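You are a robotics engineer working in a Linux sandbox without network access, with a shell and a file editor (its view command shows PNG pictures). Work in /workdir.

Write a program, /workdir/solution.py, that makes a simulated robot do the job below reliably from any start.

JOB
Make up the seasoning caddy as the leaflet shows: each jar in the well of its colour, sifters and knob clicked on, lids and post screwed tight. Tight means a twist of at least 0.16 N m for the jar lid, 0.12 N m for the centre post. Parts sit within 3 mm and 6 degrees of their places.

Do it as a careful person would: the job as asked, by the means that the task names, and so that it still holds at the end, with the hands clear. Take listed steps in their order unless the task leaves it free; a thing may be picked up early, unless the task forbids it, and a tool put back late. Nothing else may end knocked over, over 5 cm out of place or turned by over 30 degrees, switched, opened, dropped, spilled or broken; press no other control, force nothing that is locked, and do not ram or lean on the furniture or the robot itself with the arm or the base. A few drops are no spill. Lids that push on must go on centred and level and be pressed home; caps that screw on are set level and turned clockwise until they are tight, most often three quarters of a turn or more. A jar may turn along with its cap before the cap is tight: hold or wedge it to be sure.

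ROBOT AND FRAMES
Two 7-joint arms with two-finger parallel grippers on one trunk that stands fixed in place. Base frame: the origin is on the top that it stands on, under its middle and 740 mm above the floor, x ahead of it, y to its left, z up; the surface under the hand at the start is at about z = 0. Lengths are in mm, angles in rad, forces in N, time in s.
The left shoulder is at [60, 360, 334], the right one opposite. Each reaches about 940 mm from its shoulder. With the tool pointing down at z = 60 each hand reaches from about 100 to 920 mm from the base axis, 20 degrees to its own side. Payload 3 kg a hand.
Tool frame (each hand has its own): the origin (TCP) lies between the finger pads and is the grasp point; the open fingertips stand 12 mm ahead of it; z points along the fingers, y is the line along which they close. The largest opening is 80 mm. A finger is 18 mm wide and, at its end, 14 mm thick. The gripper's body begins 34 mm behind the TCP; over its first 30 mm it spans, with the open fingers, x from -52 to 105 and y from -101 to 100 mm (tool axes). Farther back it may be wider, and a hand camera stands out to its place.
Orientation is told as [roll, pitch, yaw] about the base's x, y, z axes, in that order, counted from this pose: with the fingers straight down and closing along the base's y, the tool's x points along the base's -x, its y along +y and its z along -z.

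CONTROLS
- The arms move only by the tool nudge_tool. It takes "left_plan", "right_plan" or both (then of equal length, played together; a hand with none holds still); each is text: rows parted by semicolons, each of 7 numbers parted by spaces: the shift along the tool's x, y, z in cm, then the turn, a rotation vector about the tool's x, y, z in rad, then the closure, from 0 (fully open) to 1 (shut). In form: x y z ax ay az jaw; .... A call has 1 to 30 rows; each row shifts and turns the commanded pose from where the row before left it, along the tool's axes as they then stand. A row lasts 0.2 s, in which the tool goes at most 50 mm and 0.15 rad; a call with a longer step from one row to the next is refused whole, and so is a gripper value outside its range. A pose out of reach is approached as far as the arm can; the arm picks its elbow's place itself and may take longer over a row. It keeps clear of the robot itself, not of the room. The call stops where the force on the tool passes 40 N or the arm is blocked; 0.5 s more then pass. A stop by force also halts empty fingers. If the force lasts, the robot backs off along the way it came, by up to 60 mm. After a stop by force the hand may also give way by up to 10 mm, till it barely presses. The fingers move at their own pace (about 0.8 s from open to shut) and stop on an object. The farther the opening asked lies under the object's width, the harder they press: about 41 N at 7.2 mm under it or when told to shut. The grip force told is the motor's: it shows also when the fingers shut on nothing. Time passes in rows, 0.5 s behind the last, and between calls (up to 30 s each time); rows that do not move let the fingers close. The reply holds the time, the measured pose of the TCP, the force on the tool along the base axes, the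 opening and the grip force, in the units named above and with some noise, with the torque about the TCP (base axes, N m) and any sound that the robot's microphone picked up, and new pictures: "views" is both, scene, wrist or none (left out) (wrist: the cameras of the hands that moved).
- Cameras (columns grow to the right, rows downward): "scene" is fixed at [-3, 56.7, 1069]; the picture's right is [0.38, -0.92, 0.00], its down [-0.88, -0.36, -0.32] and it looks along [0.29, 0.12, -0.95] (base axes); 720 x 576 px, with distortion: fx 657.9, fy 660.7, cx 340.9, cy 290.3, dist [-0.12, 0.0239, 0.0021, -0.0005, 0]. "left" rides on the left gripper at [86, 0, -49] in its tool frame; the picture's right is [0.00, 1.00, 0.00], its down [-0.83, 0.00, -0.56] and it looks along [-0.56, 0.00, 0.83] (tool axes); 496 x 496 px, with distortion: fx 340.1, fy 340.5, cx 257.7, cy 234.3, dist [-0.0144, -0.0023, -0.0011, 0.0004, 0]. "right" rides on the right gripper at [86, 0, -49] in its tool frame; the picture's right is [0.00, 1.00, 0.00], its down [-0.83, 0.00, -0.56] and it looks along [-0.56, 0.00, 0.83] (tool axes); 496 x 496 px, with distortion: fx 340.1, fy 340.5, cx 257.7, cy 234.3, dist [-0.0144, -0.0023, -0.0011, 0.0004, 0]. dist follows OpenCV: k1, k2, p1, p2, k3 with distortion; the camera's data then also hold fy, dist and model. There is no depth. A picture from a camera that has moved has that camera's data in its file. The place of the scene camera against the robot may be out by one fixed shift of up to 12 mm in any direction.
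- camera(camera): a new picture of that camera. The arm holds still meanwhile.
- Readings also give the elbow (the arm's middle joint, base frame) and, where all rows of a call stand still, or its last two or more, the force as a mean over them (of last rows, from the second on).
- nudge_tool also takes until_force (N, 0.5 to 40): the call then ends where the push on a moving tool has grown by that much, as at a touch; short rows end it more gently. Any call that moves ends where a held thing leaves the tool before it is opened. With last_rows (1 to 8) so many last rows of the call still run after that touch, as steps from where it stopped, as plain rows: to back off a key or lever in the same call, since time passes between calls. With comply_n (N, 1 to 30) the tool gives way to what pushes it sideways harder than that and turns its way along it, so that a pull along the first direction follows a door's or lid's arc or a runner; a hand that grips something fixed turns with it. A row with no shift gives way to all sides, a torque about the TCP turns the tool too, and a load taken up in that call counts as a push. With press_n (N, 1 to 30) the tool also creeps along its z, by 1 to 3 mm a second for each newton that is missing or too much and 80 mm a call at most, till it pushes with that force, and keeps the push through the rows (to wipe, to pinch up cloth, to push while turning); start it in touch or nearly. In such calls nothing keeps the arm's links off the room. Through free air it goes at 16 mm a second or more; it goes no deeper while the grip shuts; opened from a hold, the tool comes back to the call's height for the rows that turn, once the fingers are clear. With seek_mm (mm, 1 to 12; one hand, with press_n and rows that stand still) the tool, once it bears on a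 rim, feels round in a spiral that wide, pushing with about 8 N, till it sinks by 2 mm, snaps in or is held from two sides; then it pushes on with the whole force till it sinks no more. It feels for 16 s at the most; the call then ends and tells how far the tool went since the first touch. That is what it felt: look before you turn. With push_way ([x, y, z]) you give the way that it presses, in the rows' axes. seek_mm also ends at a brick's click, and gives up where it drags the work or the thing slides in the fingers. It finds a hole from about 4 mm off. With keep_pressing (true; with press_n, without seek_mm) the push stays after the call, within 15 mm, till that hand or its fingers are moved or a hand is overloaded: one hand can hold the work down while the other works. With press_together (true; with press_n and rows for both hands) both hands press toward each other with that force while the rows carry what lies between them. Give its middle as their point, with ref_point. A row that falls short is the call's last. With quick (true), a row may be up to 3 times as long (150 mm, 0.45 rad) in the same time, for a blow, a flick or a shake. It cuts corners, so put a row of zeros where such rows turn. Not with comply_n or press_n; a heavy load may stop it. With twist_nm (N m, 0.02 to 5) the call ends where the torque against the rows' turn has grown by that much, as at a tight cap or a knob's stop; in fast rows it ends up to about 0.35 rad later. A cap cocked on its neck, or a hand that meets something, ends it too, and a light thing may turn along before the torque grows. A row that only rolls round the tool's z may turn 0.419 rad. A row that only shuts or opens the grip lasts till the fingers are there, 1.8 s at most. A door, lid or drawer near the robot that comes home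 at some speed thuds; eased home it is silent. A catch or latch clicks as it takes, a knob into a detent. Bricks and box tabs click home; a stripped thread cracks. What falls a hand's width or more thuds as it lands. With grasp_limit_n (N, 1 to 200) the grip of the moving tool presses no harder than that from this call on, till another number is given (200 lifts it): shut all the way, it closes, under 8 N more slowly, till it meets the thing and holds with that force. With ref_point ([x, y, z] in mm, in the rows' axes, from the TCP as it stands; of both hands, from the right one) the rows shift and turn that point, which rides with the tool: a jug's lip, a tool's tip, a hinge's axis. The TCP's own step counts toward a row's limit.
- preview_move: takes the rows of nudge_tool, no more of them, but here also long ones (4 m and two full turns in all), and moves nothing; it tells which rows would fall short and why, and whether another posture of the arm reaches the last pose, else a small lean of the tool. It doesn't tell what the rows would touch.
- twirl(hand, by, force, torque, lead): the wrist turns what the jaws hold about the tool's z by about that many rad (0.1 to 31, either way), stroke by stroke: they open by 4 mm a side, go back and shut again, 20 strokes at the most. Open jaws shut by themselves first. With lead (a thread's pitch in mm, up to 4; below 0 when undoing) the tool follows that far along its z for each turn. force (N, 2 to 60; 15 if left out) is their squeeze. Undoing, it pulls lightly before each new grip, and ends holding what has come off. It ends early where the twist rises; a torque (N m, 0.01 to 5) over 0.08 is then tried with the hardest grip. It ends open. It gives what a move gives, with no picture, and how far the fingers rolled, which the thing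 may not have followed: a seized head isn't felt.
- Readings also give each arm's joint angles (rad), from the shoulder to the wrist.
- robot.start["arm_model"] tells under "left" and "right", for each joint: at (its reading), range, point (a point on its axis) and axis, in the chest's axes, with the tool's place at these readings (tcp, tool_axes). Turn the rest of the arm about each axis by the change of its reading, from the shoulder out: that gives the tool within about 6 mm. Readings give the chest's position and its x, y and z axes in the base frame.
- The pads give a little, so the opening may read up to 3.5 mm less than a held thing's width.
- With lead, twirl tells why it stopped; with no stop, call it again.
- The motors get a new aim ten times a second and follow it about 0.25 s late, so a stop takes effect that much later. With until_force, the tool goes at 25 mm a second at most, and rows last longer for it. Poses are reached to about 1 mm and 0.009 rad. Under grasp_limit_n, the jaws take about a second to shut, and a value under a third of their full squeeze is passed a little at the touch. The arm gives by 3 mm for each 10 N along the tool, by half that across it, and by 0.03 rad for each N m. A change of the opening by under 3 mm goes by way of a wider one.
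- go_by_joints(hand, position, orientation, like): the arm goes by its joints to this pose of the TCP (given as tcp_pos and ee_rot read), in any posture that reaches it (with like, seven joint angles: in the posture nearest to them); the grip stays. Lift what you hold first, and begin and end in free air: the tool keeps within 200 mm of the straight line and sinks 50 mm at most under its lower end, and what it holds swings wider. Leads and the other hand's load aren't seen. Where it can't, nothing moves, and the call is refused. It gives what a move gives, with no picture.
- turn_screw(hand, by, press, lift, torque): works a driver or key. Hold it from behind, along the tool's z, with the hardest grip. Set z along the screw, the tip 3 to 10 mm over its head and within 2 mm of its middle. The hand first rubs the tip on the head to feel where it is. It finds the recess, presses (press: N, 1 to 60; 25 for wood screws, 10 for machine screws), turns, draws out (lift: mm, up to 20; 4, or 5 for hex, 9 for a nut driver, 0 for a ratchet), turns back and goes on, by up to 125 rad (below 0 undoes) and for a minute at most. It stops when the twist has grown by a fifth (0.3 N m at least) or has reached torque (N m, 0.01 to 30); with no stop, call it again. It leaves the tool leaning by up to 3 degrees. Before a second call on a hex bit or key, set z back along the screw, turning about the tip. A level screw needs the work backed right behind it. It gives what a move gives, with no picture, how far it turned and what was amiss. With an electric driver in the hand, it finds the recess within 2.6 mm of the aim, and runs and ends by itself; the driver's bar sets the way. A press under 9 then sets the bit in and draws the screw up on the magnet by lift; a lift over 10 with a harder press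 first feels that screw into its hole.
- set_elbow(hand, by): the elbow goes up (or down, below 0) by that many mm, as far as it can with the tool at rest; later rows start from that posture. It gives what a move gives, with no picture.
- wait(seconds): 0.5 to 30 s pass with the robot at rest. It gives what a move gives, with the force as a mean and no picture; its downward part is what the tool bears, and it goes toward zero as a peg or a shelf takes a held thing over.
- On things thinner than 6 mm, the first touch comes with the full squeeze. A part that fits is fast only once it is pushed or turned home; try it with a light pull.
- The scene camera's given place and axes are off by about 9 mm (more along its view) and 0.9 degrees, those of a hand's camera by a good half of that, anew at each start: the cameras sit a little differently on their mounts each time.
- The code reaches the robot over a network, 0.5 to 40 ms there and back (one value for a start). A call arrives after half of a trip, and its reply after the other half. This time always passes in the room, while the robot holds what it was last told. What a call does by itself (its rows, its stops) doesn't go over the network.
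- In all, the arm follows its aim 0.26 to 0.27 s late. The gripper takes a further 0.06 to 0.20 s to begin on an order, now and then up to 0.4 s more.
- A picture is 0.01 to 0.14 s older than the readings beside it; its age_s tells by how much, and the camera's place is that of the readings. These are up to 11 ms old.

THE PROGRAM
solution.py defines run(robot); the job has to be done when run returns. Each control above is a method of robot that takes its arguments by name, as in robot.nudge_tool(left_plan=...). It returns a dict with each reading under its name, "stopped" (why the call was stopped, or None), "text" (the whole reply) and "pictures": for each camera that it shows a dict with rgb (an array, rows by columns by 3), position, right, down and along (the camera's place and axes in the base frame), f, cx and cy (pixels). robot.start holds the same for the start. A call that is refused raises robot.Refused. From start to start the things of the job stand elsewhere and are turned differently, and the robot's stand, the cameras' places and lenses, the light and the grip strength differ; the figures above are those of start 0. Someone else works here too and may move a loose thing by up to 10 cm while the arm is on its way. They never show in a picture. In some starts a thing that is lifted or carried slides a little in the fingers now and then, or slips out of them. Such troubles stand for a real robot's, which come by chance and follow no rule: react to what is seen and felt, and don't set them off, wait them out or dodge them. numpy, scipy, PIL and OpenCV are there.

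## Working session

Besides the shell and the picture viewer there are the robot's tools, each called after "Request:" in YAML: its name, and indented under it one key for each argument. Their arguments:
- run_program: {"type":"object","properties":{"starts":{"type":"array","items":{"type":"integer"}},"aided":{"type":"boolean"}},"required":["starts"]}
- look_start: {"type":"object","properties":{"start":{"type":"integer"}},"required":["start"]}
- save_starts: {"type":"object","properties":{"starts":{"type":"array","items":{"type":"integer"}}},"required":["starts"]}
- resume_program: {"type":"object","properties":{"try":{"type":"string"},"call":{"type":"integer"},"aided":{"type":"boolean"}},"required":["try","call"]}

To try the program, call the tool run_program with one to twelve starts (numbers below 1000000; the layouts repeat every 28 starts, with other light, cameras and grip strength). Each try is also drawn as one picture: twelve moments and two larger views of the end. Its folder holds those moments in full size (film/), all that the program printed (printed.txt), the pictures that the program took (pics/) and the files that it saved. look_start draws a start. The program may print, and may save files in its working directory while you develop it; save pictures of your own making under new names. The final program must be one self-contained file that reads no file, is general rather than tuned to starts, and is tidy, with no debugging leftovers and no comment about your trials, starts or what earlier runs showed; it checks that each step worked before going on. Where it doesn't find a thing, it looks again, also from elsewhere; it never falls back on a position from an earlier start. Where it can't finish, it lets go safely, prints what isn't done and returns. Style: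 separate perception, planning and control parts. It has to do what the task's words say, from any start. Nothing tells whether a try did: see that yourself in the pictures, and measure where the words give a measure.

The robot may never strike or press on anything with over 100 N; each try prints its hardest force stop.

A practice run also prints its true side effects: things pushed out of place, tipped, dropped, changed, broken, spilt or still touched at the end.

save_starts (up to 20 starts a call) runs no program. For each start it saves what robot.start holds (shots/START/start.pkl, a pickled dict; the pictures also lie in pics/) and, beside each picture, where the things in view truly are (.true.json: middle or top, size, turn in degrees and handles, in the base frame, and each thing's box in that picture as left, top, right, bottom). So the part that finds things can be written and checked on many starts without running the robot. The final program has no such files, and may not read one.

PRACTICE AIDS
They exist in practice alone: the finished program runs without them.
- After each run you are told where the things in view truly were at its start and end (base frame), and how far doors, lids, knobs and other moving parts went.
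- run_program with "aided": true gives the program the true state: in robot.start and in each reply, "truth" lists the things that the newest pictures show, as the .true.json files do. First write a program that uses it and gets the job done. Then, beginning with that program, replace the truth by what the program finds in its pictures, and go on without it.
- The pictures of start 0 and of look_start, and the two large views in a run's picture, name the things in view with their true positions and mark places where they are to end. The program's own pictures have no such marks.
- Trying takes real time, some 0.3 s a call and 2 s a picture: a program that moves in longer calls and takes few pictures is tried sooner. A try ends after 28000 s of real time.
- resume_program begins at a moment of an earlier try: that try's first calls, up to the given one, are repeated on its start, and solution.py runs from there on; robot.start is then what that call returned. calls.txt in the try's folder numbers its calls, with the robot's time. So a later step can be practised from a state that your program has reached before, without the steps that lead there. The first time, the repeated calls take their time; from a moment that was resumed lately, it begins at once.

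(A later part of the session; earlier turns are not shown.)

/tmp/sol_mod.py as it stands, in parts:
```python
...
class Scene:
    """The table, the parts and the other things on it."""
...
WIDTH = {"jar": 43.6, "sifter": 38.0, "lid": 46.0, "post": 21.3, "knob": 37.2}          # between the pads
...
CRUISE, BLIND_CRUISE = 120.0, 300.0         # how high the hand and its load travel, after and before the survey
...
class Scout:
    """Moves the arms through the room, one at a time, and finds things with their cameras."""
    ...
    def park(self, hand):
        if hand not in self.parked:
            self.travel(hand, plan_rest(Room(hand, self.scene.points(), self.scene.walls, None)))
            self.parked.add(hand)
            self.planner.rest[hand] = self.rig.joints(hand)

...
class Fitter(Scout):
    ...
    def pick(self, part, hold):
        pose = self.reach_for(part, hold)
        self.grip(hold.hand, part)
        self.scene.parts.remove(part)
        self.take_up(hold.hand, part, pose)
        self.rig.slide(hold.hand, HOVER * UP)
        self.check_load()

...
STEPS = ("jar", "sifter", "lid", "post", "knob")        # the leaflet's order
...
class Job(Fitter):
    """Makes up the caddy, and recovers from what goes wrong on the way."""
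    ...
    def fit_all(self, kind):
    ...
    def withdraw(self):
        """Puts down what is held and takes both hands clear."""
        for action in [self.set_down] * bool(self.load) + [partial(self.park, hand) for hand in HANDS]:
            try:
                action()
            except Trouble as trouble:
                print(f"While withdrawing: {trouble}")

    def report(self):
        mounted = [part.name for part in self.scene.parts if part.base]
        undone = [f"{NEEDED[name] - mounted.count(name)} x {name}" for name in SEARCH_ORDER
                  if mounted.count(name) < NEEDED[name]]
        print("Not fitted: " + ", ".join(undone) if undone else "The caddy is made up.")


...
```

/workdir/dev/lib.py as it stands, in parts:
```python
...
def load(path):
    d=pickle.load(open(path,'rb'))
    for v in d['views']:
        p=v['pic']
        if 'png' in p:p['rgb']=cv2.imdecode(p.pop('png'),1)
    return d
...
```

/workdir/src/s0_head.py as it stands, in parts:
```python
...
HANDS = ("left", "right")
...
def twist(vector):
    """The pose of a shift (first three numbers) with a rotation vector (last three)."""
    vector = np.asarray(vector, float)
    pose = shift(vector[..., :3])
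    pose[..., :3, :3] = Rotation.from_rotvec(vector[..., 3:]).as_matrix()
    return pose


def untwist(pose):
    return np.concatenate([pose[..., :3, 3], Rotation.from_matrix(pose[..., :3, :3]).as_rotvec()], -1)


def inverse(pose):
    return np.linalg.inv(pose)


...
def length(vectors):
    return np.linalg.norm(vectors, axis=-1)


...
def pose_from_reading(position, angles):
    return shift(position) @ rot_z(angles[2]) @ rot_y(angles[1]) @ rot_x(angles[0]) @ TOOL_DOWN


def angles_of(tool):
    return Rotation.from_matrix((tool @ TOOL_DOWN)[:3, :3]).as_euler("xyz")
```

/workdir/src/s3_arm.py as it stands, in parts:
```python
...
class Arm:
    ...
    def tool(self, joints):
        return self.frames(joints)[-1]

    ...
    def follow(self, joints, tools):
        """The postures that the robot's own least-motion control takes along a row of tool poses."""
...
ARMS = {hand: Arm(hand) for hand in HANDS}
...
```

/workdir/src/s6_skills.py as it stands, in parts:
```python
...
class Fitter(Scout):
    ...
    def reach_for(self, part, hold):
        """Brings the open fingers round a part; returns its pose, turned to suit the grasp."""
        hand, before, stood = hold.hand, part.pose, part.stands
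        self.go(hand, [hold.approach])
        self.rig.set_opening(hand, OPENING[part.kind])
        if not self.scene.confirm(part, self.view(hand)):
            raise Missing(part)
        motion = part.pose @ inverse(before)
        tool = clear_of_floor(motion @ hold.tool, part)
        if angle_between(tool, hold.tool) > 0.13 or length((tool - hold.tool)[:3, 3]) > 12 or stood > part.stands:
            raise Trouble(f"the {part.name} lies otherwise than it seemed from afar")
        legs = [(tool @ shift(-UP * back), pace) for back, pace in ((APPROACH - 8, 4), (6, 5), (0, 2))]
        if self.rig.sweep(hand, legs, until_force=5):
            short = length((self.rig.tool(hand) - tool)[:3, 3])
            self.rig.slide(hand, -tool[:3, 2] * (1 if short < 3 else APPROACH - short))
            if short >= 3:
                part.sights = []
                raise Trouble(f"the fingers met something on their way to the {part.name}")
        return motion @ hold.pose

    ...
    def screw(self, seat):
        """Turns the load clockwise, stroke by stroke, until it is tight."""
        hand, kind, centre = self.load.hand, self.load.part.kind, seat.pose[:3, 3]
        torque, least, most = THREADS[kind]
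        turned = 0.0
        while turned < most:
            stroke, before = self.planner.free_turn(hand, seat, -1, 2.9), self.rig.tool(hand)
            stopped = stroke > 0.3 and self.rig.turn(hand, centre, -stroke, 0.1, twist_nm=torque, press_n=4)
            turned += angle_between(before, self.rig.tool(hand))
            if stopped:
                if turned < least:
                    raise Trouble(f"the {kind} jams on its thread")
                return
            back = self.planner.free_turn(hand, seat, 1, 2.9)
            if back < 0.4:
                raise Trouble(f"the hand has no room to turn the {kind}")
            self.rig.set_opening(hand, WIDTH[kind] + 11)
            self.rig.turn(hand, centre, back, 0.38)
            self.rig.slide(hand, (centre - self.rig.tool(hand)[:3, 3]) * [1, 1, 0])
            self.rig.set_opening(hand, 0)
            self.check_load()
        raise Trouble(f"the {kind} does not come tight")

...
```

```bash
cd /workdir; cat src/s2a_view.py src/s2b_colour.py src/s2c_table.py
```

```text
# ======================================================================================================
# Perception: pictures
# ======================================================================================================

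def given_pose(picture):
    pose = shift(picture["position"])
    axes = np.stack([picture[axis] for axis in ("right", "down", "along")], 1)
    pose[:3, :3] = Rotation.from_matrix(axes).as_matrix()
    return pose


@dataclass(eq=False)
class Camera:
    """What is learnt about one hand's camera."""
    mount: np.ndarray                                               # its given pose in the tool frame
    error: np.ndarray = field(default_factory=lambda: np.zeros(6))  # how it really sits, as a twist
    cast: np.ndarray = None                                         # the table's hue as it shows it


class View:
    """One picture of a hand's camera, freed of distortion."""

    def __init__(self, picture, camera):
        self.camera, self.given = camera, given_pose(picture)
        self.focal = np.array([picture["f"], picture.get("fy", picture["f"])])
        self.centre = np.array([picture["cx"], picture["cy"]])
        matrix = np.diag([*self.focal, 1])
        matrix[:2, 2] = self.centre
        self.size = np.array(picture["rgb"].shape[1::-1])
        maps = cv2.initUndistortRectifyMap(matrix, np.array(picture.get("dist", np.zeros(5)), float), None, matrix,
                                           self.size.tolist(), cv2.CV_32FC1)
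        self.rgb = cv2.remap(np.ascontiguousarray(picture["rgb"], np.uint8), *maps, cv2.INTER_CUBIC,
                             borderMode=cv2.BORDER_REPLICATE)
        self.fixed_depth = np.full(self.size[::-1] // 2 + 1, np.inf, np.float32)

    @property
    def pose(self):
        return self.given @ twist(self.camera.error)

    def pixels(self, seen):
        """Pixels of points in the camera's frame, and whether they are in the picture."""
        pixels = seen[..., :2] / np.maximum(seen[..., 2:], 1) * self.focal + self.centre
        inside = ((pixels > 3) & (pixels < self.size - 4)).all(-1) & (seen[..., 2] > 20)
        return np.where(inside[..., None], pixels, 0), inside

    def depth_with(self, balls):
        """A half-size picture of how far off the robot and these balls are."""
        centres = place(inverse(self.pose), balls[:, :3])
        depth = np.full_like(self.fixed_depth, np.inf)
        for index in np.argsort(-centres[:, 2]):
            (x, y, z), radius = centres[index], balls[index, 3]
            if z > radius + 5 and max(abs(x), abs(y)) < z + 2 * radius:
                centre = (np.array([x, y]) / z * self.focal + self.centre) / 2
                size = self.focal[0] / 2 * radius / np.sqrt(z * z - radius * radius)
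                stretch = length(centres[index]) / np.sqrt(z * z - radius * radius)
                cv2.ellipse(depth, (centre, (2 * size * stretch, 2 * size), np.degrees(np.arctan2(y, x))), z, -1)
        return np.minimum(depth, self.fixed_depth)

    def shows(self, seen, depth):
        """Pixels of points in the camera's frame, and whether nothing in the depth picture hides them."""
        pixels, inside = self.pixels(seen)
        column, row = np.moveaxis((pixels / 2 + 0.5).astype(int), -1, 0)
        return pixels, inside & (seen[..., 2] < depth[row, column])

    def rays(self, pixels):
        return unit(np.c_[(pixels - self.centre) / self.focal, np.ones(len(pixels))])


# ======================================================================================================
# Perception: exact poses from edges, and how the cameras sit
# ======================================================================================================

CAMERA_SPREAD = np.array([5, 5, 5, 0.008, 0.008, 0.008])


def visible_edges(shape, pose, view, depth):
    """The outline and the creases of a shape as a view shows them: ends in the camera's frame."""
    to_camera = inverse(view.pose) @ pose
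    eye = inverse(to_camera)[:3, 3]
    middles = shape.edges[:, :2].mean(1)
    rays = unit(eye - middles)
    facing = np.einsum("nki,ni->nk", shape.edges[:, 2:], rays)
    index = np.flatnonzero((facing.prod(1) < 0) | shape.sharp & (facing.max(1) > 0.15))
    towards_eye = middles[index, None] + rays[index, None] * np.geomspace(2, 140, 16)[:, None]
    index = index[~shape.contains(towards_eye, 0.3).any(1)]
    index = index[view.shows(place(to_camera, middles[index]), depth)[1]]
    return place(to_camera, shape.edges[index, 0]), place(to_camera, shape.edges[index, 1])


def edge_misses(view, first, second, reach):
    """Looks across each edge for the nearest clear step in colour.

    Returns the edges' middles, how each one's pixel offset grows with a shift of it, the offsets, weights.
    """
    middles = (first + second) / 2
    pixels = view.pixels(middles)[0]
    along = (second[:, :2] / second[:, 2:] - first[:, :2] / first[:, 2:]) * view.focal
    weights = np.minimum(length(along) / 5, 1)
    along = unit(along)
    across = along[:, ::-1] * [1, -1]
    offsets = np.arange(-reach - 1.5, reach + 1.6, 0.5)
    spots = pixels[:, None] + offsets[:, None] * across[:, None]
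    profile = sum(cv2.remap(view.rgb, (spots + side * along[:, None]).astype(np.float32), None, cv2.INTER_LINEAR,
                            borderMode=cv2.BORDER_REPLICATE).astype(np.float32) for side in (-1.2, 0, 1.2)) / 3
    profile = ndimage.gaussian_filter1d(profile, 1.0, axis=1)
    steps = (profile[:, 2:] - profile[:, :-2]) / (profile.mean((1, 2), keepdims=True) + 12)
    strength = length(steps) + 1.5 * length(steps - steps.mean(2, keepdims=True))
    before, here, after = strength[:, :-2], strength[:, 1:-1], strength[:, 2:]
    offsets = offsets[2:-2]
    merit = np.sqrt(here) * ((here >= before) & (here >= after)) * np.exp(-(offsets / (reach + 0.5)) ** 2)
    best = np.arange(len(merit)), merit.argmax(1)
    before, here, after = before[best], here[best], after[best]
    misses = offsets[best[1]] + 0.25 * (after - before) / np.maximum(2 * here - before - after, 1e-6)
    clarity = np.clip((here - 0.03) / 0.12, 0, 1) * (merit[best] > 0)
    slope = across * view.focal / middles[:, 2:]
    slope = np.c_[slope, -(slope * middles[:, :2]).sum(1) / middles[:, 2]]
    return middles, slope, np.where(clarity > 0, misses, reach), weights, clarity


def fit_edges(sightings, spreads, cameras=(), reaches=(5, 4, 3, 2, 2)):
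    """Moves parts, and the given cameras on their mounts, until the parts' edges lie on those in the pictures.

    `sightings` maps each part to pairs of a view and its depth picture.  `spreads` maps each part to a
    6 x 6 matrix whose columns are the shifts and turns (base axes, about its middle) that it may well make.
    Returns for each part the share of its edges that was found.
    """
    parts, cameras = list(sightings), list(cameras)
    moved = np.r_[np.zeros(6 * len(parts)), *[camera.error / CAMERA_SPREAD for camera in cameras]]
    for reach in reaches:
        normal, pull, support = np.eye(len(moved)), -moved, {}
        for index, part in enumerate(parts):
            found = total = 1e-6
            for view, depth in sightings[part]:
                first, second = visible_edges(part.shape, part.pose, view, depth)
                if not len(first):
                    continue
                middles, slope, misses, weights, clarity = edge_misses(view, first, second, reach)
                found += weights @ ((abs(misses) < 1.2) & (clarity > 0))
                total += weights.sum()
                pose, rows = view.pose, np.zeros((len(misses), len(moved)))
                outer = slope @ pose[:3, :3].T
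                lever = place(pose, middles) - part.middle
                rows[:, 6 * index:6 * index + 6] = np.c_[outer, np.cross(lever, outer)] @ spreads[part]
                if view.camera in cameras:
                    start = 6 * (len(parts) + cameras.index(view.camera))
                    rows[:, start:start + 6] = -np.c_[slope, np.cross(middles, slope)] * CAMERA_SPREAD
                weights = weights * clarity / (1 + (misses / (0.3 * reach)) ** 2)
                normal += rows.T @ (rows * weights[:, None])
                pull += rows.T @ (weights * misses)
            support[part] = found / total
        step = np.linalg.solve(normal, pull)
        moved += step
        for part, change in zip(parts, step.reshape(-1, 6)):
            part.pose = about(part.middle, twist(spreads[part] @ change)) @ part.pose
        for camera, change in zip(cameras, step.reshape(-1, 6)[len(parts):]):
            camera.error = camera.error + change * CAMERA_SPREAD
    return support


def matched_rays(views):
    """Rows of two views' indices and the rays along which both see the same speck of texture."""
    sift, matcher, features, rows = cv2.SIFT_create(500, contrastThreshold=0.02), cv2.BFMatcher(), [], []
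    for view in views:
        grey = cv2.cvtColor(view.rgb, cv2.COLOR_RGB2GRAY)
        clear = cv2.resize(np.uint8(view.fixed_depth > 200), grey.shape[::-1])
        keys, descriptors = sift.detectAndCompute(np.uint8(np.clip(75 * np.log(grey / 8 + 0.75), 0, 255)), clear)
        features.append((view.rays(np.array([key.pt for key in keys]).reshape(-1, 2) - 0.25), descriptors))
    for i, j in zip(*np.triu_indices(len(views), 1)):
        apart = length(views[i].given[:3, 3] - views[j].given[:3, 3])
        if 30 < apart < 600 and min(len(features[i][0]), len(features[j][0])) > 1:
            for best, second in matcher.knnMatch(features[i][1], features[j][1], k=2):
                if best.distance < 0.75 * second.distance:
                    rows.append([i, j, *features[i][0][best.queryIdx], *features[j][0][best.trainIdx]])
    return np.array(rows).reshape(-1, 8)


def align_cameras(views, cameras):
    """A first measure of how the cameras sit: rays to the same speck must meet."""
    rows = matched_rays(views)
    given = np.array([view.given for view in views])
    owner = [cameras.index(view.camera) for view in views]

    def meet(errors):
        poses = given @ twist(errors.reshape(-1, 6) * CAMERA_SPREAD)[owner]
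        first, second = poses[rows[:, 0].astype(int)], poses[rows[:, 1].astype(int)]
        one = np.einsum("nij,nj->ni", first[:, :3, :3], rows[:, 2:5])
        other = np.einsum("nij,nj->ni", second[:, :3, :3], rows[:, 5:])
        base, normal = second[:, :3, 3] - first[:, :3, 3], np.cross(one, other)
        ranges = np.array([(np.cross(base, ray) * normal).sum(1) for ray in (other, one)])
        ranges /= (normal ** 2).sum(1) + 1e-9
        return views[0].focal[0] * (base * unit(normal)).sum(1) / np.maximum(np.hypot(*ranges), 1), ranges

    errors = np.zeros(6 * len(cameras))
    misses, ranges = meet(errors)
    rows = rows[(abs(misses) < 15) & ((ranges > 80) & (ranges < 900)).all(0)]
    for scale in (4, 1.5, 0.5, 0.3):
        errors = least_squares(lambda x: np.r_[meet(x)[0], 0.3 * x], errors, loss="cauchy", f_scale=scale).x
    for camera, error in zip(cameras, errors.reshape(-1, 6)):
        camera.error = error * CAMERA_SPREAD


# ======================================================================================================
# Perception: colours
# ======================================================================================================

# Hue (degrees) and saturation in the plane of log(R/G), log(B/G); their scatter along and across; the log
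# of the brightness against the surroundings, and its scatter.
MATERIALS = {
    "wood": (-57, 0.42, 0.06, 0.018, 0.0, 0.16), "beige": (-62, 0.22, 0.035, 0.014, 0.0, 0.16),
    "teal": (-170, 0.42, 0.05, 0.035, 0.0, 0.16), "paper": (-58, 0.08, 0.045, 0.02, 0.1, 0.35),
    "white": (-61, 0.08, 0.045, 0.03, 0.55, 0.25), "black": (-49, 0.1, 0.09, 0.07, -0.8, 0.4),
    "brown": (-47, 0.52, 0.11, 0.035, -0.75, 0.32), "glass": (-59, 0.16, 0.07, 0.03, 0.05, 0.4),
    "steel": (-49, 0.14, 0.14, 0.03, -0.3, 0.5), "hole": (-47, 0.45, 0.25, 0.08, -1.5, 0.45),
    "shade": (-61, 0.12, 0.1, 0.08, -0.2, 0.6),
    "red": (-13, 0.95, 0.3, 0.11, -0.4, 0.4), "red spice": (-20, 0.75, 0.3, 0.09, -0.4, 0.4),
    "yellow": (-78, 1.3, 0.45, 0.08, -0.1, 0.3), "yellow spice": (-64, 0.95, 0.35, 0.09, -0.2, 0.3),
    "green": (-124, 0.73, 0.25, 0.14, -0.4, 0.4), "green spice": (-90, 0.45, 0.15, 0.08, -0.4, 0.4),
    "purple": (46, 0.58, 0.22, 0.11, -0.45, 0.35), "purple spice": (-66, 0.34, 0.08, 0.035, -0.05, 0.4),
    "blue": (113, 0.45, 0.19, 0.08, -0.4, 0.35), "blue spice": (-50, 0.18, 0.08, 0.045, -0.7, 0.4),
}
FLOORS = ("wood", "beige", "teal")


def tint(material):
    hue, saturation = MATERIALS[material][:2]
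    return saturation * np.array([np.cos(np.radians(hue)), np.sin(np.radians(hue))])


def chroma(rgb):
    logs = np.log(cv2.GaussianBlur(rgb.astype(np.float32), (0, 0), 0.7) + 4)
    return logs[..., ::2] - logs[..., 1:2]


def colour_cast(views):
    """How far a camera's colours are off, going by the table's wood."""
    hues = np.concatenate([chroma(view.rgb)[::6, ::6].reshape(-1, 2) for view in views]) - tint("wood")
    cast = np.zeros(2)
    for reach in (0.14, 0.1, 0.08, 0.06, 0.06):
        cast = np.r_[hues[length(hues - cast) < reach], [cast]].mean(0)
    return cast


@lru_cache(maxsize=40)
def colour_features(view):
    """Chroma, and brightness against the surroundings, for every second pixel."""
    pose = view.pose
    distance = np.clip(pose[2, 3] / max(-pose[2, 2], 0.3), 160, 600)
    grey = cv2.GaussianBlur(view.rgb, (0, 0), 0.7)[::2, ::2].mean(2)
    around = cv2.medianBlur(np.uint8(grey), 2 * int(28 * view.focal[0] / distance) + 1)
    hues = chroma(view.rgb)[::2, ::2] - view.camera.cast
    return np.dstack([hues, np.log((grey + 4) / (around + 4.0))]).astype(np.float32)


def likelihood(features, material, use_brightness=True):
    _, saturation, along, across, brightness, scatter = MATERIALS[material]
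    axis = unit(tint(material)).astype(np.float32)
    squares = ((features[..., :2] @ axis - saturation) / along) ** 2 + (
        features[..., 1::-1] @ (axis * np.float32([1, -1])) / across) ** 2
    if use_brightness:
        squares = squares + ((features[..., 2] - brightness) / scatter) ** 2
    return (1 + squares / 6) ** -4.5 / (16 * along * across * (scatter if use_brightness else 0.4))


@lru_cache(maxsize=40)
def background(view):
    return sum(likelihood(colour_features(view), floor) for floor in FLOORS) / 3 + 0.05


@lru_cache(maxsize=400)
def evidence(view, material):
    """From -1 to 1: whether each pixel shows this material rather than a floor or anything else."""
    odds = likelihood(colour_features(view), material) / background(view)
    return np.float16(np.clip(np.log(odds + 1e-6) / 2.5, -1, 1))


@lru_cache(maxsize=40)
def floor_shares(view):
    """For each pixel the chance that it shows wood, beige or teal, whatever the shade."""
    chances = np.dstack([likelihood(colour_features(view), name, False) for name in (*FLOORS, "paper")])
    return np.float16(chances[..., :3] / (chances.sum(2, keepdims=True) + 0.3))


def sample(view, depth, seen, image):
    """A half-size image's values at points in the camera's frame, and which of the points are in sight."""
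    pixels, shown = view.shows(seen, depth)
    column, row = np.moveaxis((pixels / 2 + 0.5).astype(int), -1, 0)
    return image[row, column], shown


def colour_score(shape, poses, sights):
    """For each pose: the visible area (mm2, over all views) weighed by its evidence, and that area itself."""
    score, area = np.zeros((2, len(poses)))
    for view, depth in sights:
        to_camera = np.float32(inverse(view.pose) @ poses)
        seen = place(to_camera, np.float32(shape.points))
        facing = -np.einsum("pni,pni->pn", np.float32(shape.areas) @ to_camera[:, :3, :3].swapaxes(1, 2), unit(seen))
        for material in set(shape.materials):
            chosen = shape.materials == material
            values, shown = sample(view, depth, seen[:, chosen], evidence(view, material))
            weights = np.maximum(facing[:, chosen], 0) * shown
            score += (weights * values).sum(1)
            area += weights.sum(1)
    return score, area


def climb(score, poses, spread, rng, settle=None, rounds=6, keep=5, brood=14):
    """The best pose found by varying the best ones again and again; `spread` is in base axes."""
    values = score(poses)
    for scale in 0.65 ** np.arange(rounds):
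        best = np.argsort(-values)[:keep]
        parents = np.repeat(poses[best], brood, 0)
        centres = shift(parents[:, :3, 3])
        young = centres @ twist(rng.normal(size=(len(parents), 6)) * spread * scale) @ inverse(centres) @ parents
        young = settle(young) if settle else young
        poses, values = np.concatenate([poses[best], young]), np.r_[values[best], score(young)]
    return poses[values.argmax()], values.max()


# ======================================================================================================
# Perception: the table, its boards, the walls and the leaflets
# ======================================================================================================

BOARD = 8.0                                 # thickness of the cutting boards
PAGE_HALF, PAGE_SLOPE, STAND_DEPTH = 210.0, np.array([139.0, 0, 264]), 193.0


class TableMap:
    """A plan of the table: which floor each cell has, as far as it has been seen."""

    STEP = 8.0
    XS, YS = np.arange(-140, 1000, STEP), np.arange(-1200, 1300, STEP)

    def __init__(self):
        self.cells = grid(self.XS, self.YS, [BOARD / 2])
        self.sums = np.zeros((len(self.cells), 4))

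    def add(self, view, depth):
        shares, shown = sample(view, depth, place(inverse(view.pose), self.cells), floor_shares(view))
        weights = shown * (length(self.cells - view.pose[:3, 3]) < 800)
        self.sums += np.c_[shares, np.ones(len(shares))] * weights[:, None]

    def floors(self):
        """For each cell the index of its floor, or -1."""
        shares = self.sums[:, :3] / np.maximum(self.sums[:, 3:], 1)
        return np.where(shares.sum(1) > 0.5, shares.argmax(1), -1).reshape(len(self.XS), -1)

    def extent(self):
        """How far the table is known to go: back, left and right."""
        wood = ndimage.binary_opening(self.floors() == 0, np.ones((5, 5))) & (self.XS[:, None] > 100)
        xs, ys = self.XS[wood.sum(1) > 14], self.YS[wood[self.XS < 480].sum(0) > 10]
        return (xs.max(), ys.max(), ys.min()) if len(xs) and len(ys) else (0.0, 0.0, 0.0)

    def heights(self):
        """The floor's height in each cell.  A board is a rectangle, whatever stands on it."""
        back, left, _ = self.extent()
        floors = np.where((self.XS[:, None] < back - 30) & (self.YS < left - 30), self.floors(), -1)
        mask = np.zeros(floors.shape, np.uint8)
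        for floor in (1, 2):
            patches, count = ndimage.label(ndimage.binary_opening(floors == floor, np.ones((4, 4))))
            if count:
                largest = patches == 1 + np.bincount(patches.ravel())[1:].argmax()
                corners = cv2.boxPoints(cv2.minAreaRect(np.float32(np.argwhere(largest)[:, ::-1])))
                cv2.fillConvexPoly(mask, np.round(corners).astype(np.int32), 1)
        return BOARD * mask

    def lookup(self, plan, points):
        index = np.round((points[..., :2] - [self.XS[0], self.YS[0]]) / self.STEP).astype(int)
        return plan[tuple(np.moveaxis(np.clip(index, 0, np.array(plan.shape) - 1), -1, 0))]


def leaflet_points(pose):
    page = grid(np.linspace(0, 1, 28), np.linspace(-PAGE_HALF, PAGE_HALF, 39))
    sides = grid(np.linspace(0, STAND_DEPTH, 17), [-PAGE_HALF, -150, 150, PAGE_HALF], np.arange(0, 265, 12))
    behind = (sides[:, 0] >= sides[:, 2] * PAGE_SLOPE[0] / PAGE_SLOPE[2]) & (
        (abs(sides[:, 1]) < PAGE_HALF) | (sides[:, 2] == 0))
    return place(pose, np.r_[page[:, :1] * PAGE_SLOPE + page[:, 1:] * [0, 1, 0], sides[behind]])


def find_leaflets(views, extent, rng):
    """Poses (middle of the front foot, x pointing back) of the leaflets on their stands."""
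    def outline(margin):
        rise, half = np.linspace(0.03, 0.9, 12)[:, None] * PAGE_SLOPE, PAGE_HALF - margin
        foot = grid([margin], np.linspace(-200, 200, 24), [1.9 * max(margin, 0)])
        return np.r_[foot, rise + [0, half, 0], rise - [0, half, 0]]

    def score(poses, margins):
        total = np.zeros(len(poses))
        for view in views:
            to_camera = np.float32(inverse(view.pose) @ poses)
            bare = 1 - floor_shares(view).sum(2, dtype=np.float32)
            for margin in margins:
                inner, shown = sample(view, view.fixed_depth, place(to_camera, outline(margin)),
                                      evidence(view, "paper") > 0)
                outer, also = sample(view, view.fixed_depth, place(to_camera, outline(-margin)), bare)
                total += ((inner * (1 - outer) - 0.5 * (1 - inner)) * (shown & also)).sum(1) / len(margins)
        return total

    back, left, right = extent
    x, y, yaw = grid(np.arange(340, back - 150, 40), np.arange(right, left - 150, 50), [-0.5, -0.25, 0, 0.25, 0.5]).T
    starts = shift(np.c_[x, y, 0 * x]) @ rot_z(yaw)
    rough, found = score(starts, [30]), []
    for _ in range(3):
        if not len(rough) or rough.max() < -1e5:
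            break
        pose, _ = climb(partial(score, margins=[8, 24]), starts[np.argsort(-rough)[:12]], [20, 25, 0, 0, 0, 0.12],
                        rng, rounds=4, brood=10)
        pose, value = climb(partial(score, margins=[3, 6]), pose[None], [6, 8, 0, 0, 0, 0.03], rng, rounds=4, brood=8)
        rough[abs(starts[:, 1, 3] - pose[1, 3]) < 2 * PAGE_HALF] = -1e6
        if value > 20 and all(abs(pose[1, 3] - other[1, 3]) > 400 for other in found):
            found.append(pose)
    return found


def find_clutter(sights, extent):
    """Points of low things that are no known part: no view shows a floor there, and some show a thing."""
    back, left, right = extent
    points = grid(np.arange(-60, back - 15, 10), np.arange(right + 15, left - 15, 10), np.arange(8, 130, 15))
    free, filled = np.zeros((2, len(points)))
    for view, depth in sights:
        floor = cv2.dilate(floor_shares(view).sum(2, dtype=np.float32), np.ones((2, 2))) > 0.25
        kinds = np.where(np.isfinite(depth[:len(floor), :floor.shape[1]]), 0, np.where(floor, 1, 2))
        kind, shown = sample(view, depth, place(inverse(view.pose), points), kinds)
        free += shown & (kind == 1)
        filled += shown & (kind == 2)
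    solid = ((filled >= 2) & (filled > 4 * free)).reshape(len(np.unique(points[:, 0])), -1, 9)
    patches, _ = ndimage.label(solid, np.ones((3, 3, 3)))
    grounded = np.flatnonzero(np.bincount(patches[..., :2].ravel())[1:] >= 5) + 1
    return points[np.isin(patches, grounded).ravel()]
```

```bash
cd /workdir; cat dev/lib.py dev/p0.py dev/p9.py dev/collect.py; ls runs; ls runs/012_start3; ls shots/0
```

```text
import sys,glob,pickle,os,time,json
_src=''.join(open(f).read() for f in sorted(glob.glob('/workdir/src/s*.py')))
open('/tmp/sol_mod.py','w').write(_src)
exec(compile(_src,'/tmp/sol_mod.py','exec'))
np.set_printoptions(precision=2,suppress=True,linewidth=170)
def load(path):
    d=pickle.load(open(path,'rb'))
    for v in d['views']:
        p=v['pic']
        if 'png' in p:p['rgb']=cv2.imdecode(p.pop('png'),1)
    return d
def sheet(ims,out,cols=4,sc=1.0,labels=None):
    ims=[cv2.resize(np.ascontiguousarray(i[...,::-1]),None,fx=sc,fy=sc,interpolation=cv2.INTER_AREA if sc<1 else cv2.INTER_CUBIC) for i in ims]
    H=max(i.shape[0] for i in ims);W=max(i.shape[1] for i in ims);rows=(len(ims)+cols-1)//cols
    M=np.zeros((rows*H,cols*W,3),np.uint8)
    for k,i in enumerate(ims):
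        if labels:cv2.putText(i,str(labels[k]),(4,14),0,0.45,(0,255,255),1)
        M[k//cols*H:k//cols*H+i.shape[0],k%cols*W:k%cols*W+i.shape[1]]=i
    cv2.imwrite(out,M,[1,90])
from dev.lib import *
NAME={'paprika jar':'red jar','turmeric jar':'yellow jar','oregano jar':'green jar','garlic jar':'purple jar','pepper jar':'blue jar','sifter':'sifter','jar lid':'lid','centre post':'post','carrying knob':'knob','caddy base':'caddy'}
FILES={int(f.split('start')[1].split('/')[0]):f for f in glob.glob('/workdir/runs/01[12]_*/data.pkl')}
def setup(s):
    d=load(FILES[s]);cams={};V=[]
    for v in d['views']:
        h=v['hand']
        if h not in cams:cams[h]=Camera(inverse(v['tool'])@given_pose(v['pic']))
        w=View(v['pic'],cams[h]);w.tag=v['tag'];w.hand=h;w.tool=v['tool']
        w.fixed_depth=w.depth_with(carry_balls(v['tool'],hand_balls(80)[len(HAND_BALLS):]+[0,0,0,2]))
        V.append(w)
    return d,cams,V
def truth_parts(d):
    P=[]
    for t in d['truth']:
        if t['name'] not in NAME:continue
        n=NAME[t['name']]
        if n not in('sifter','lid') and any(p.name==n for p in P):continue
        if sum(p.name==n for p in P)>=5:continue
        H=40 if n=='caddy' else SHAPES[n].height
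        p=Part(n,shift(np.array(t['centre'])-[0,0,H/2])@rot_z(np.radians(t['yaw']-(90 if n=='caddy' else 0))));p.t=t;P.append(p)
    return P
def draw(view,parts,sc=1,crop=None,dots=True):
    im=cv2.resize(np.uint8(255*(view.rgb/255)**0.7),None,fx=sc,fy=sc,interpolation=cv2.INTER_CUBIC)
    for p in parts:
        a,b=visible_edges(p.shape,p.pose,view,view.fixed_depth)
        for u in view.pixels((a+b)/2)[0]:cv2.circle(im,tuple(np.round(((u+.5)*sc-.5)*8).astype(int)),8 if sc>2 else 4,(0,255,255),-1,cv2.LINE_AA,3)
    if crop:
        c=(view.pixels(place(inverse(view.pose),parts[0].middle[None]))[0][0]*sc).astype(int);im=np.pad(im,((crop,crop),(crop,crop),(0,0)))[c[1]:c[1]+2*crop,c[0]:c[0]+2*crop]
    return im
FLAT=np.diag([3,3,.3,0,0,.1]);FREE=np.diag([5,5,5,.2,.2,.2])
def near(p,V,far=330):
    return [v for v in V if v.tag not in('start',) and length(v.pose[:3,3]-p.middle)<far and v.shows(place(inverse(v.pose),p.middle[None]),v.fixed_depth)[1][0]]
def calibrated(s):
    d,cams,V=setup(s);align_cameras([v for v in V if v.tag in('start','side','survey')],list(cams.values()))
    P=truth_parts(d);use=[p for p in P if not p.t['tilt'] and p.kind in('caddy','sifter','lid')]
    e0=[c.error.copy() for c in cams.values()]
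    sup=fit_edges({p:[(v,v.fixed_depth) for v in near(p,V,600)] for p in use},{p:FLAT for p in use},cams.values(),(5,4,3,2,2,2))
    return d,cams,V,P,sup,e0
if __name__=='__main__':
  for s in(0,8,22):
    t=time.time();d,cams,V,P,sup,e0=calibrated(s)
    for c,e in zip(cams.values(),e0):print(e*[1,1,1,500,500,500],c.error*[1,1,1,500,500,500])
    for p in sup:print(p.name,p.middle-p.t['centre'],round(sup[p],2),end='; ')
    print(time.time()-t)
from dev.p0 import *
def mask(v):
    col=np.concatenate([grid([60],[y],np.arange(140,380,30),[64]) for y in(360,-360)])
    v.fixed_depth=v.depth_with(np.r_[balls_at(STAND[::3],10),col])
def build(s):
    d,cams,A=setup(s)
    for v in A:mask(v)
    V=[v for v in A if v.tag in('start','side','survey')]
    S=Scene(np.random.default_rng(0));t=time.time()
    align_cameras(V,list(cams.values()));S.map_table(V);S.map_leaflets(V);t1=time.time()
    S.find_caddy(V)
    for n in ['purple jar','red jar','yellow jar','green jar','blue jar','post','knob','lid','sifter']:S.find(n,V)
    t2=time.time();S.map_clutter(V);t3=time.time()
    for v in A:
        if v not in V:v.fixed_depth=v.depth_with(balls_at(S.leaflets,8))
    S.calibrate([v for v in A if v in V or v.tag=='caddy'],cams.values())
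    print('==',s,'t',[round(x) for x in(t1-t,t2-t1,t3-t2,time.time()-t3)],'lacking',{n:S.lacking(n) for n in NEEDED if S.lacking(n)},'clutter',len(S.clutter))
    return d,cams,A,S
def match(p,TP):
    m=sorted(TP,key=lambda q:length(np.array(q.t['centre'][:2])-p.middle[:2]))[0];return m,p.middle-m.t['centre']
if __name__=='__main__':
  for s in map(int,sys.argv[1:]):
    d,cams,A,S=build(s);TP=truth_parts(d);out=[]
    pickle.dump((S,cams,A,d['truth']),open(f'/tmp/scene{s}.pkl','wb'))
    for p in S.parts:
        m,e=match(p,TP)
        if m.name!=p.name or length(e)>3 or abs(np.degrees(lean(p.pose))-m.t['tilt'])>3:out.append(f"{p.name}{'' if m.name==p.name else '?'+m.name} {e.round(0)} {np.degrees(lean(p.pose)):.0f}:{m.t['tilt']}")
    print('  ',' | '.join(out))
import pickle,time
class Rec:
    def __init__(s,robot):s.r=robot;s.start=robot.start;s.Refused=robot.Refused
    def __getattr__(s,n):return getattr(s.r,n)
def run(robot):
    rig=Rig(robot);rng=np.random.default_rng(0);V=[];truth={}
    def note(st):
        for t in st.get('truth',[]):
            if not any(k[0]==t['name'] and length(np.array(k[1])-t['centre'])<5 for k in truth):truth[(t['name'],tuple(t['centre']))]=t
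    note(robot.start)
    mount={}
    for h in HANDS:
        p=robot.start['pictures'][h];c=shift(p['position']);c[:3,:3]=np.stack([p['right'],p['down'],p['along']],1);mount[h]=inverse(rig.tool(h))@c
    cad=[t for t in truth.values() if t['name']=='caddy base'];y0=cad[0]['centre'][1] if cad else 410
    walls=(800,y0+620,-2000)
    def points():
        P=[grid(np.arange(470,700,15),np.arange(y0-190,y0+310,15),[120,200,275]),grid(np.arange(450,700,15),np.arange(y0-1150,y0-600,15),[120,200,275]),grid(np.arange(100,450,15),np.arange(y0-1150,y0-620,15),[60,120])]
        P[0][:,2]=np.minimum(P[0][:,2],10+(P[0][:,0]-470)*2.2)
        for t in truth.values():
            s=np.array(t['size']);r=max(s[:2])/2*1.3 if not t['tilt'] else max(s)/2+8;z=t['foot_top_z'][1]
            if 'board' in t['name']:continue
            if 'leaflet' in t['name']:continue
            if 'caddy' in t['name']:r=112
            g=grid(np.arange(-r,r+1,10),np.arange(-r,r+1,10),[z,z/2]);P.append(g[length(g[:,:2])<r]+[*t['centre'][:2],0])
        return np.concatenate(P)
    def room(h):return Room(h,points(),walls,rig.joints(other_hand(h)))
    def go(h,goals,cruise):
        for q in goals:
            r=Route(room(h),rig.joints(h),q,80,None,rng);r.CRUISE=cruise;w=r.find()
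            if w is None:print('no route');continue
            try:rig.travel(h,w);return True
            except Trouble as e:print(str(e)[:70],q.round(2))
    active=[None]
    def use(h,cruise):
        o=other_hand(h)
        if active[0]!=h:go(o,plan_rest(room(o),None),cruise)
        active[0]=h
    def snap(h,tag):
        p=dict(rig.picture(h));note(rig.state);p['png']=cv2.imencode('.png',p.pop('rgb'))[1]
        V.append(dict(pic=p,hand=h,tool=rig.tool(h),opening=rig.opening(h),tag=tag))
    def look(h,P,d,tag,cruise=135,**k):
        use(h,cruise);t=time.time();pl=plan_look(room(h),mount[h],np.array(P,float),d,rig.joints(h),80,**k)
        if not pl:print('no look',h,P,tag);return
        if go(h,[q for c,q in pl],cruise):snap(h,tag);return V[-1]['pic']['position']
    try:
        for h in HANDS:
            p=dict(robot.start['pictures'][h]);p['png']=cv2.imencode('.png',p.pop('rgb'))[1];V.append(dict(pic=p,hand=h,tool=rig.tool(h),opening=80,tag='start'))
        for h,s in(('right',-1),('left',1)):
            use(h,300);c,q=room(h).best_postures((shift([360,s*330,430])@rot_z(s*1.2)@TOOL_DOWN)[None]);go(h,q,300);snap(h,'side')
        for h,ys in(('left',[1000,750,500,250]),('right',[0,-250,-500,-750])):
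            for i,y in enumerate(ys):
                if y>y0+600 or y<y0-900:continue
                for x in([170,450] if i%2 else[450,170]):look(h,[x,y,0],470,'survey',300,floor=300,steep=2.5)
        cad=[t for t in truth.values() if t['name']=='caddy base'][0]['centre']
        for h in('right','left'):
            seen=[]
            for d in(230,200,260):
                e=look(h,[cad[0],cad[1],28],d,'caddy',seen_from=seen)
                if e is not None:seen.append(e)
            for t in sorted(truth.values(),key=lambda t:t['centre'][1]):
                if not any(k in t['name'] for k in('jar','sifter','centre post','carrying')):continue
                if (t['centre'][1]>30)!=(h=='left'):continue
                seen=[]
                for k in range(2):
                    e=look(h,t['centre'],200,t['name']+str(t['centre']),seen_from=seen)
                    if e is not None:seen.append(e)
    finally:
        pickle.dump(dict(views=V,truth=list(truth.values()),end=rig.state.get('truth')),open('data.pkl','wb'))
    print('done',rig.state['time'],len(V),len(truth))
004_start0
005_start15
006_start19
007_start19
008_start1
008_start2
008_start3
008_start4
008_start5
008_start6
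009_start17
009_start19
009_start20
009_start3
010_start1
010_start17
010_start19
010_start9
011_start0
011_start10
011_start6
011_start7
012_start11
012_start13
012_start18
012_start21
012_start22
012_start27
012_start3
012_start8
calls.txt
data.pkl
film
film.png
pics
printed.txt
solution.py
pics
start.pkl
```

View /workdir/start0/pics/000_scene.png

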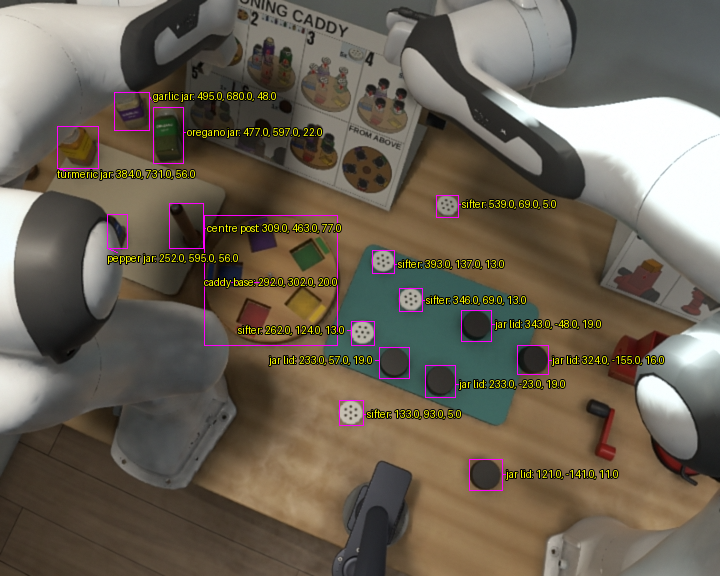

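```bash
cd /workdir; cat shots/0/pics/000_scene.true.json | head -c 1500; echo; tail -5 runs/012_start3/calls.txt | cut -c1-300; tail -5 runs/009_start17/calls.txt | cut -c1-300; cat dev/ctl0.py | head -60; ls /tmp/*.pkl
```

```text
{"time_s": 0.0, "things": [{"name": "caddy base", "centre": [292.0, 302.0, 20.0], "size": [225.0, 226.0, 40.0], "yaw": -90.0, "tilt": 0, "foot_top_z": [0.0, 40.0], "box": [204, 215, 337, 345]}, {"name": "turmeric jar", "centre": [384.0, 731.0, 56.0], "size": [44.0, 44.0, 96.0], "yaw": 99.0, "tilt": 0, "foot_top_z": [8.0, 104.0], "box": [57, 126, 98, 168]}, {"name": "oregano jar", "centre": [477.0, 597.0, 22.0], "size": [44.0, 44.0, 96.0], "yaw": 120.0, "tilt": 90, "foot_top_z": [0.0, 44.0], "box": [153, 107, 183, 163]}, {"name": "garlic jar", "centre": [495.0, 680.0, 48.0], "size": [44.0, 44.0, 96.0], "yaw": -54.0, "tilt": 0, "foot_top_z": [0.0, 96.0], "box": [114, 92, 149, 130]}, {"name": "pepper jar", "centre": [252.0, 595.0, 56.0], "size": [44.0, 44.0, 96.0], "yaw": -81.0, "tilt": 0, "foot_top_z": [8.0, 104.0], "box": [107, 214, 127, 248]}, {"name": "sifter", "centre": [133.0, 93.0, 5.0], "size": [39.0, 39.0, 9.0], "yaw": 141.0, "tilt": 0, "foot_top_z": [0.0, 9.0], "box": [339, 400, 363, 425]}, {"name": "jar lid", "centre": [233.0, 57.0, 19.0], "size": [47.0, 47.0, 21.0], "yaw": -90.0, "tilt": 0, "foot_top_z": [8.0, 29.0], "box": [379, 347, 409, 378]}, {"name": "sifter", "centre": [262.0, 124.0, 13.0], "size": [39.0, 39.0, 9.0], "yaw": 46.0, "tilt": 0, "foot_top_z": [8.0, 17.0], "box": [351, 321, 374, 345]}, {"name": "jar lid", "centre": [233.0, -23.0, 19.0], "size": [47.0, 47.0, 21.0], "yaw": -90.0, "tilt": 0, "foot_top_z": [8.0, 29.0], "box": [425, 365, 455, 397]}, {"nam
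143 172.4 s go_by_joints
144 172.4 s camera
145 174.7 s go_by_joints
146 175.6 s go_by_joints
147 175.6 s camera
42 106.9 s nudge_tool
43 108.1 s nudge_tool
44 111.2 s nudge_tool
45 112.6 s nudge_tool
46 113.9 s nudge_tool
import numpy as np,time,pickle
from kin import *
np.set_printoptions(precision=3,suppress=True,linewidth=170)
class C:
    def __init__(s,robot):
        s.r=robot;s.st=robot.start;s.log=[];s.cmd={}
        for h in['left','right']: s.sync(h)
        s.jaw={h:(0 if s.st[h+'_opening']>75 else 1) for h in s.cmd}
    def pose(s,h): return np.array(s.st[h+'_tcp_pos']),rot_of(s.st[h+'_ee_rot'])
    def q(s,h): return np.array(s.st[h+'_joint angles'])
    def sync(s,h): s.cmd[h]=s.pose(h)
    def rows(s,h,p,R,jaw,step=45,astep=0.14,hold=0):
        p0,Ra=s.cmd[h];rv=Rot.from_matrix(Ra.T@R).as_rotvec();p=np.array(p,float)
        n=int(max(np.linalg.norm(p-p0)/step,np.linalg.norm(rv)/astep))+1
        rows=[];Rc=Ra
        for i in range(n):
            rows.append([*(Rc.T@(p-p0)/n/10),*(rv/n),jaw]);Rc=Rc@Rot.from_rotvec(rv/n).as_matrix()
        rows+=[[0]*6+[jaw]]*hold
        return ';'.join(' '.join(f'{v:.5f}' for v in r) for r in rows)
    def show(s,tag,h,res,dt=0):
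        base=('time','left_','right_','chest')
        extra=[l for l in res['text'].split('\n') if not l.startswith(base) and 'joints allow' not in l and not l.startswith('pictures')]
        p,R=s.pose(h);pc,Rc=s.cmd[h]
        print(f"[{tag}] t={s.st['time']} real={dt:.1f} {h} p={p} e={np.array(s.st[h+'_ee_rot'])} err={p-pc} {Rot.from_matrix(R@Rc.T).as_rotvec()} F={s.st[h+'_contact_force']} T={s.st[h+'_torque']} op={s.st[h+'_opening']} gf={s.st[h+'_gripper_force']} q={s.q(h)} stopped={res['stopped']}",*extra,flush=True)
    def call(s,tag,h,name,**k):
        t=time.time()
        try: res=getattr(s.r,name)(**k)
        except s.r.Refused as e:
            print(f'[{tag}] REFUSED',e);return None
        s.log.append((tag,name,k,{a:b for a,b in res.items()}))
        if 'left_tcp_pos' in res: s.st=res
        s.dt=time.time()-t
        return res
    def move(s,h,p,R=None,jaw=None,step=45,astep=.14,hold=0,tag='move',**k):
        if R is None:R=s.cmd[h][1]
        R=np.array(R,float)
        if R.ndim==1:R=rot_of(R)
        if jaw is not None:s.jaw[h]=jaw
        res=s.call(tag,h,'nudge_tool',**{h+'_plan':s.rows(h,p,R,s.jaw[h],step,astep,hold)},**k)
        if res is None:return None
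        s.cmd[h]=(np.array(p,float),R);s.show(tag,h,res,s.dt)
        if res['stopped'] or 'out of reach' in res['text']: s.sync(h)
        return res
    def rel(s,h,d,**k): return s.move(h,s.cmd[h][0]+np.array(d),**k)
    def joints(s,h,p,e,like=None,tag='joints'):
        k=dict(hand=h,position=[float(x) for x in p],orientation=[float(x) for x in e])
        if like is not None:k['like']=[float(x) for x in like]
        res=s.call(tag,h,'go_by_joints',**k)
        if res is None:return None
        s.cmd[h]=(np.array(p,float),rot_of(e));s.show(tag,h,res,s.dt);return res
    def other(s,h,name,**k):
        res=s.call(name,h,name,**k)
        if res is not None:s.show(name,h,res,s.dt)
        return res
    def preview(s,h,p,e,tag='prev'):
        t=time.time()
        res=s.r.preview_move(**{h+'_plan':s.rows(h,p,rot_of(e),s.jaw[h],1e4,1e4)})
        print(f'[{tag}] {p} {e} {time.time()-t:.1f}',res['text'],flush=True);return res
    def truth(s,name):
        return [t for t in s.st['truth'] if name in t['name']]
/tmp/scene0.pkl
/tmp/scene10.pkl
/tmp/scene11.pkl
/tmp/scene13.pkl
/tmp/scene18.pkl
/tmp/scene21.pkl
/tmp/scene22.pkl
/tmp/scene27.pkl
/tmp/scene3.pkl
/tmp/scene6.pkl
/tmp/scene7.pkl
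/tmp/scene8.pkl
```

```bash
cd /workdir; sed -i 's/S=Scene(np.random.default_rng(0))/S=Scene(np.array([[550.,500,300,50]]),np.random.default_rng(0))/' dev/p9.py
cat > dev/dry.py <<'EOF'
# offline dry run of planner + job on dataset scenes, with an ideal fake robot
import dev.lib as L
from dev.p0 import *
import traceback
class Fake:
    class Refused(Exception):pass
    def __init__(s,start):
        s.q={h:np.array(start[h+'_joint angles']) for h in HANDS};s.op={h:80. for h in HANDS};s.t=0;s.turned=0;s.calls=0;s.job=None
        s.start={**start,**s.reply()}
    def reply(s,**k):
        r={'stopped':None,'time':s.t}
        for h in HANDS:
            T=ARMS[h].tool(s.q[h]);r[h+'_tcp_pos']=T[:3,3];r[h+'_ee_rot']=angles_of(T);r[h+'_joint angles']=s.q[h];r[h+'_opening']=s.op[h]
        s.calls+=1
        return {**r,**k}
    def go_by_joints(s,hand,position,orientation,like):
        p=ARMS[hand].follow(np.array(like),[pose_from_reading(position,orientation)]*2)
        if len(p)<2:raise s.Refused('ik')
        s.t+=1+abs(p[-1]-s.q[hand]).max()*1.5;s.q[hand]=p[-1];return s.reply()
    def wait(s,seconds):return s.reply()
    def nudge_tool(s,left_plan=None,right_plan=None,**k):
        h='left' if left_plan else 'right';rows=np.array([r.split() for r in (left_plan or right_plan).split(';')],float)
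        assert len(rows)<=30
        for r in rows:
            assert length(r[:3])<=5 and length(r[3:6])<=(0.419 if length(r[3:5])<1e-3 and length(r[:3])<1e-2 else 0.15),r
            T=ARMS[h].tool(s.q[h])@twist(r[:6]*[10,10,10,1,1,1]);p=ARMS[h].follow(s.q[h],[T]*2)
            if len(p)<2:print('   !! nudge out of reach',h,T[:3,3]);return s.reply()
            s.q[h]=p[-1];s.t+=.2
            s.op[h]=80*(1-r[6]) if r[6]<1 else WIDTH[s.kind]
            if 'twist_nm' in k:
                s.turned+=length(r[3:6])
                if s.turned>(8 if s.kind=='lid' else 19):s.turned=0;return s.reply(stopped='twist')
        s.t+=.5
        return s.reply(heard='snap' if 'until_force' in k else None)
class Dummy:
    fixed_depth=None
    def __init__(s,T):s.pose=T
    def depth_with(s,b):return None
def dry(n,verbose=True,edit=None):
    S0,cams,A,truth=pickle.load(open(f'/tmp/scene{n}.pkl','rb'))
    start=pickle.load(open(f'/workdir/shots/{n}/start.pkl','rb'));R=Fake(start)
    Scout.view=lambda s,hand,picture=None:Dummy(s.rig.tool(hand)@s.cameras[hand].mount)
    Scene.confirm=lambda s,p,v:True
    Scene.refind_caddy=lambda s,v,r:True
    L.held_pose=lambda name,pose,view,tool:pose
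    def nosearch(s,name,around):raise RuntimeError('search '+name)
    Scout.search=nosearch
    job=Job(R);job.scene.__dict__.update(S0.__dict__);job.cruise=CRUISE
    for p in job.scene.parts:p.sights=[]
    if edit:edit(job)
    job.park('left');job.park('right');out=[]
    co,mc=job.carry_out,job.move_caddy
    def carry(m):
        R.kind=m.part.kind;t=time.process_time()
        tl=lambda h:'' if not h else f"{np.degrees(np.arccos(-h.tool[2,2])):.0f}"
        out.append(f"{m.part.name.replace(' jar','')}:{m.pick.hand[0]}{tl(m.pick)}>{tl(m.put)}{'' if m.seat else '(table)' if m.put else '(hand)'}[{m.cost:.0f}]")
        co(m)
    def caddy(j,h,mo):
        R.kind='jar';e=untwist(inverse(job.scene.caddy.pose)@mo[-1]@job.scene.caddy.pose);out.append(f"CADDY {h.hand[0]} {length(e[:3]):.0f}mm {np.degrees(e[5]):.0f}deg");mc(j,h,mo)
    job.carry_out,job.move_caddy=carry,caddy
    t=time.process_time()
    try:
        for kind in STEPS:job.fit_all(kind)
    except Exception as e:
        traceback.print_exc(limit=-3) if not isinstance(e,Trouble) else print(e)
    job.withdraw();print('==',n,' '.join(out),f'| sim {R.t:.0f} calls {R.calls} cpu {time.process_time()-t:.0f}');job.report()
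    return job
if __name__=='__main__':
    for n in map(int,sys.argv[1:]):dry(n)
EOF
export OMP_NUM_THREADS=1 OPENBLAS_NUM_THREADS=1; (python -m dev.p9 0 3 6 7 8 10 > /tmp/a.txt 2>&1 & python -m dev.p9 11 13 18 21 22 27 > /tmp/b.txt 2>&1; wait); cat /tmp/a.txt /tmp/b.txt
```

```text
== 0 t [6, 42, 0, 10] lacking {} clutter 943
   yellow jar [ 1.  0. -4.] 1:0 | blue jar [ 0. -0. -4.] 1:0 | knob?yellow jar [-65.  86. -42.] 180:0
== 3 t [6, 37, 0, 9] lacking {} clutter 1477
   post?red jar [-2. 66. 20.] 0:0 | knob?blue jar [ -11. -110.  -33.] 0:0
== 6 t [7, 31, 0, 11] lacking {} clutter 841
   red jar [ 0.  1. -3.] 1:0 | green jar [ 0.  1. -3.] 1:0 | knob [-0.  1. -1.] 8:0 | sifter [-1.  1. -2.] 11:21
== 7 t [6, 57, 1, 10] lacking {} clutter 1039
   knob [ 2. -3.  1.] 12:0
== 8 t [6, 37, 1, 10] lacking {} clutter 899
   knob [-0. -2.  1.] 17:24
== 10 t [5, 31, 0, 10] lacking {} clutter 1134
   
== 11 t [6, 41, 1, 10] lacking {} clutter 1280
   yellow jar [-1.  1. -3.] 88:90
== 13 t [5, 33, 0, 9] lacking {} clutter 951
   red jar [-1.  2. -2.] 6:0 | yellow jar [-1.  0. -4.] 1:0 | blue jar [ 1.  1. -0.] 87:90 | post?purple jar [-62.  30.  20.] 0:0 | knob?purple jar [ -19. -111.  -34.] 10:0
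== 18 t [5, 45, 0, 8] lacking {} clutter 1210
   knob [-0.  1. -0.] 8:0
== 21 t [6, 41, 0, 9] lacking {} clutter 1088
   blue jar [-1. -1. -3.] 1:0 | knob [ 0. -1.  1.] 8:18
== 22 t [6, 39, 0, 8] lacking {} clutter 1169
   
== 27 t [5, 35, 0, 9] lacking {} clutter 906
   knob?red jar [102.  68. -33.] 0:0
```

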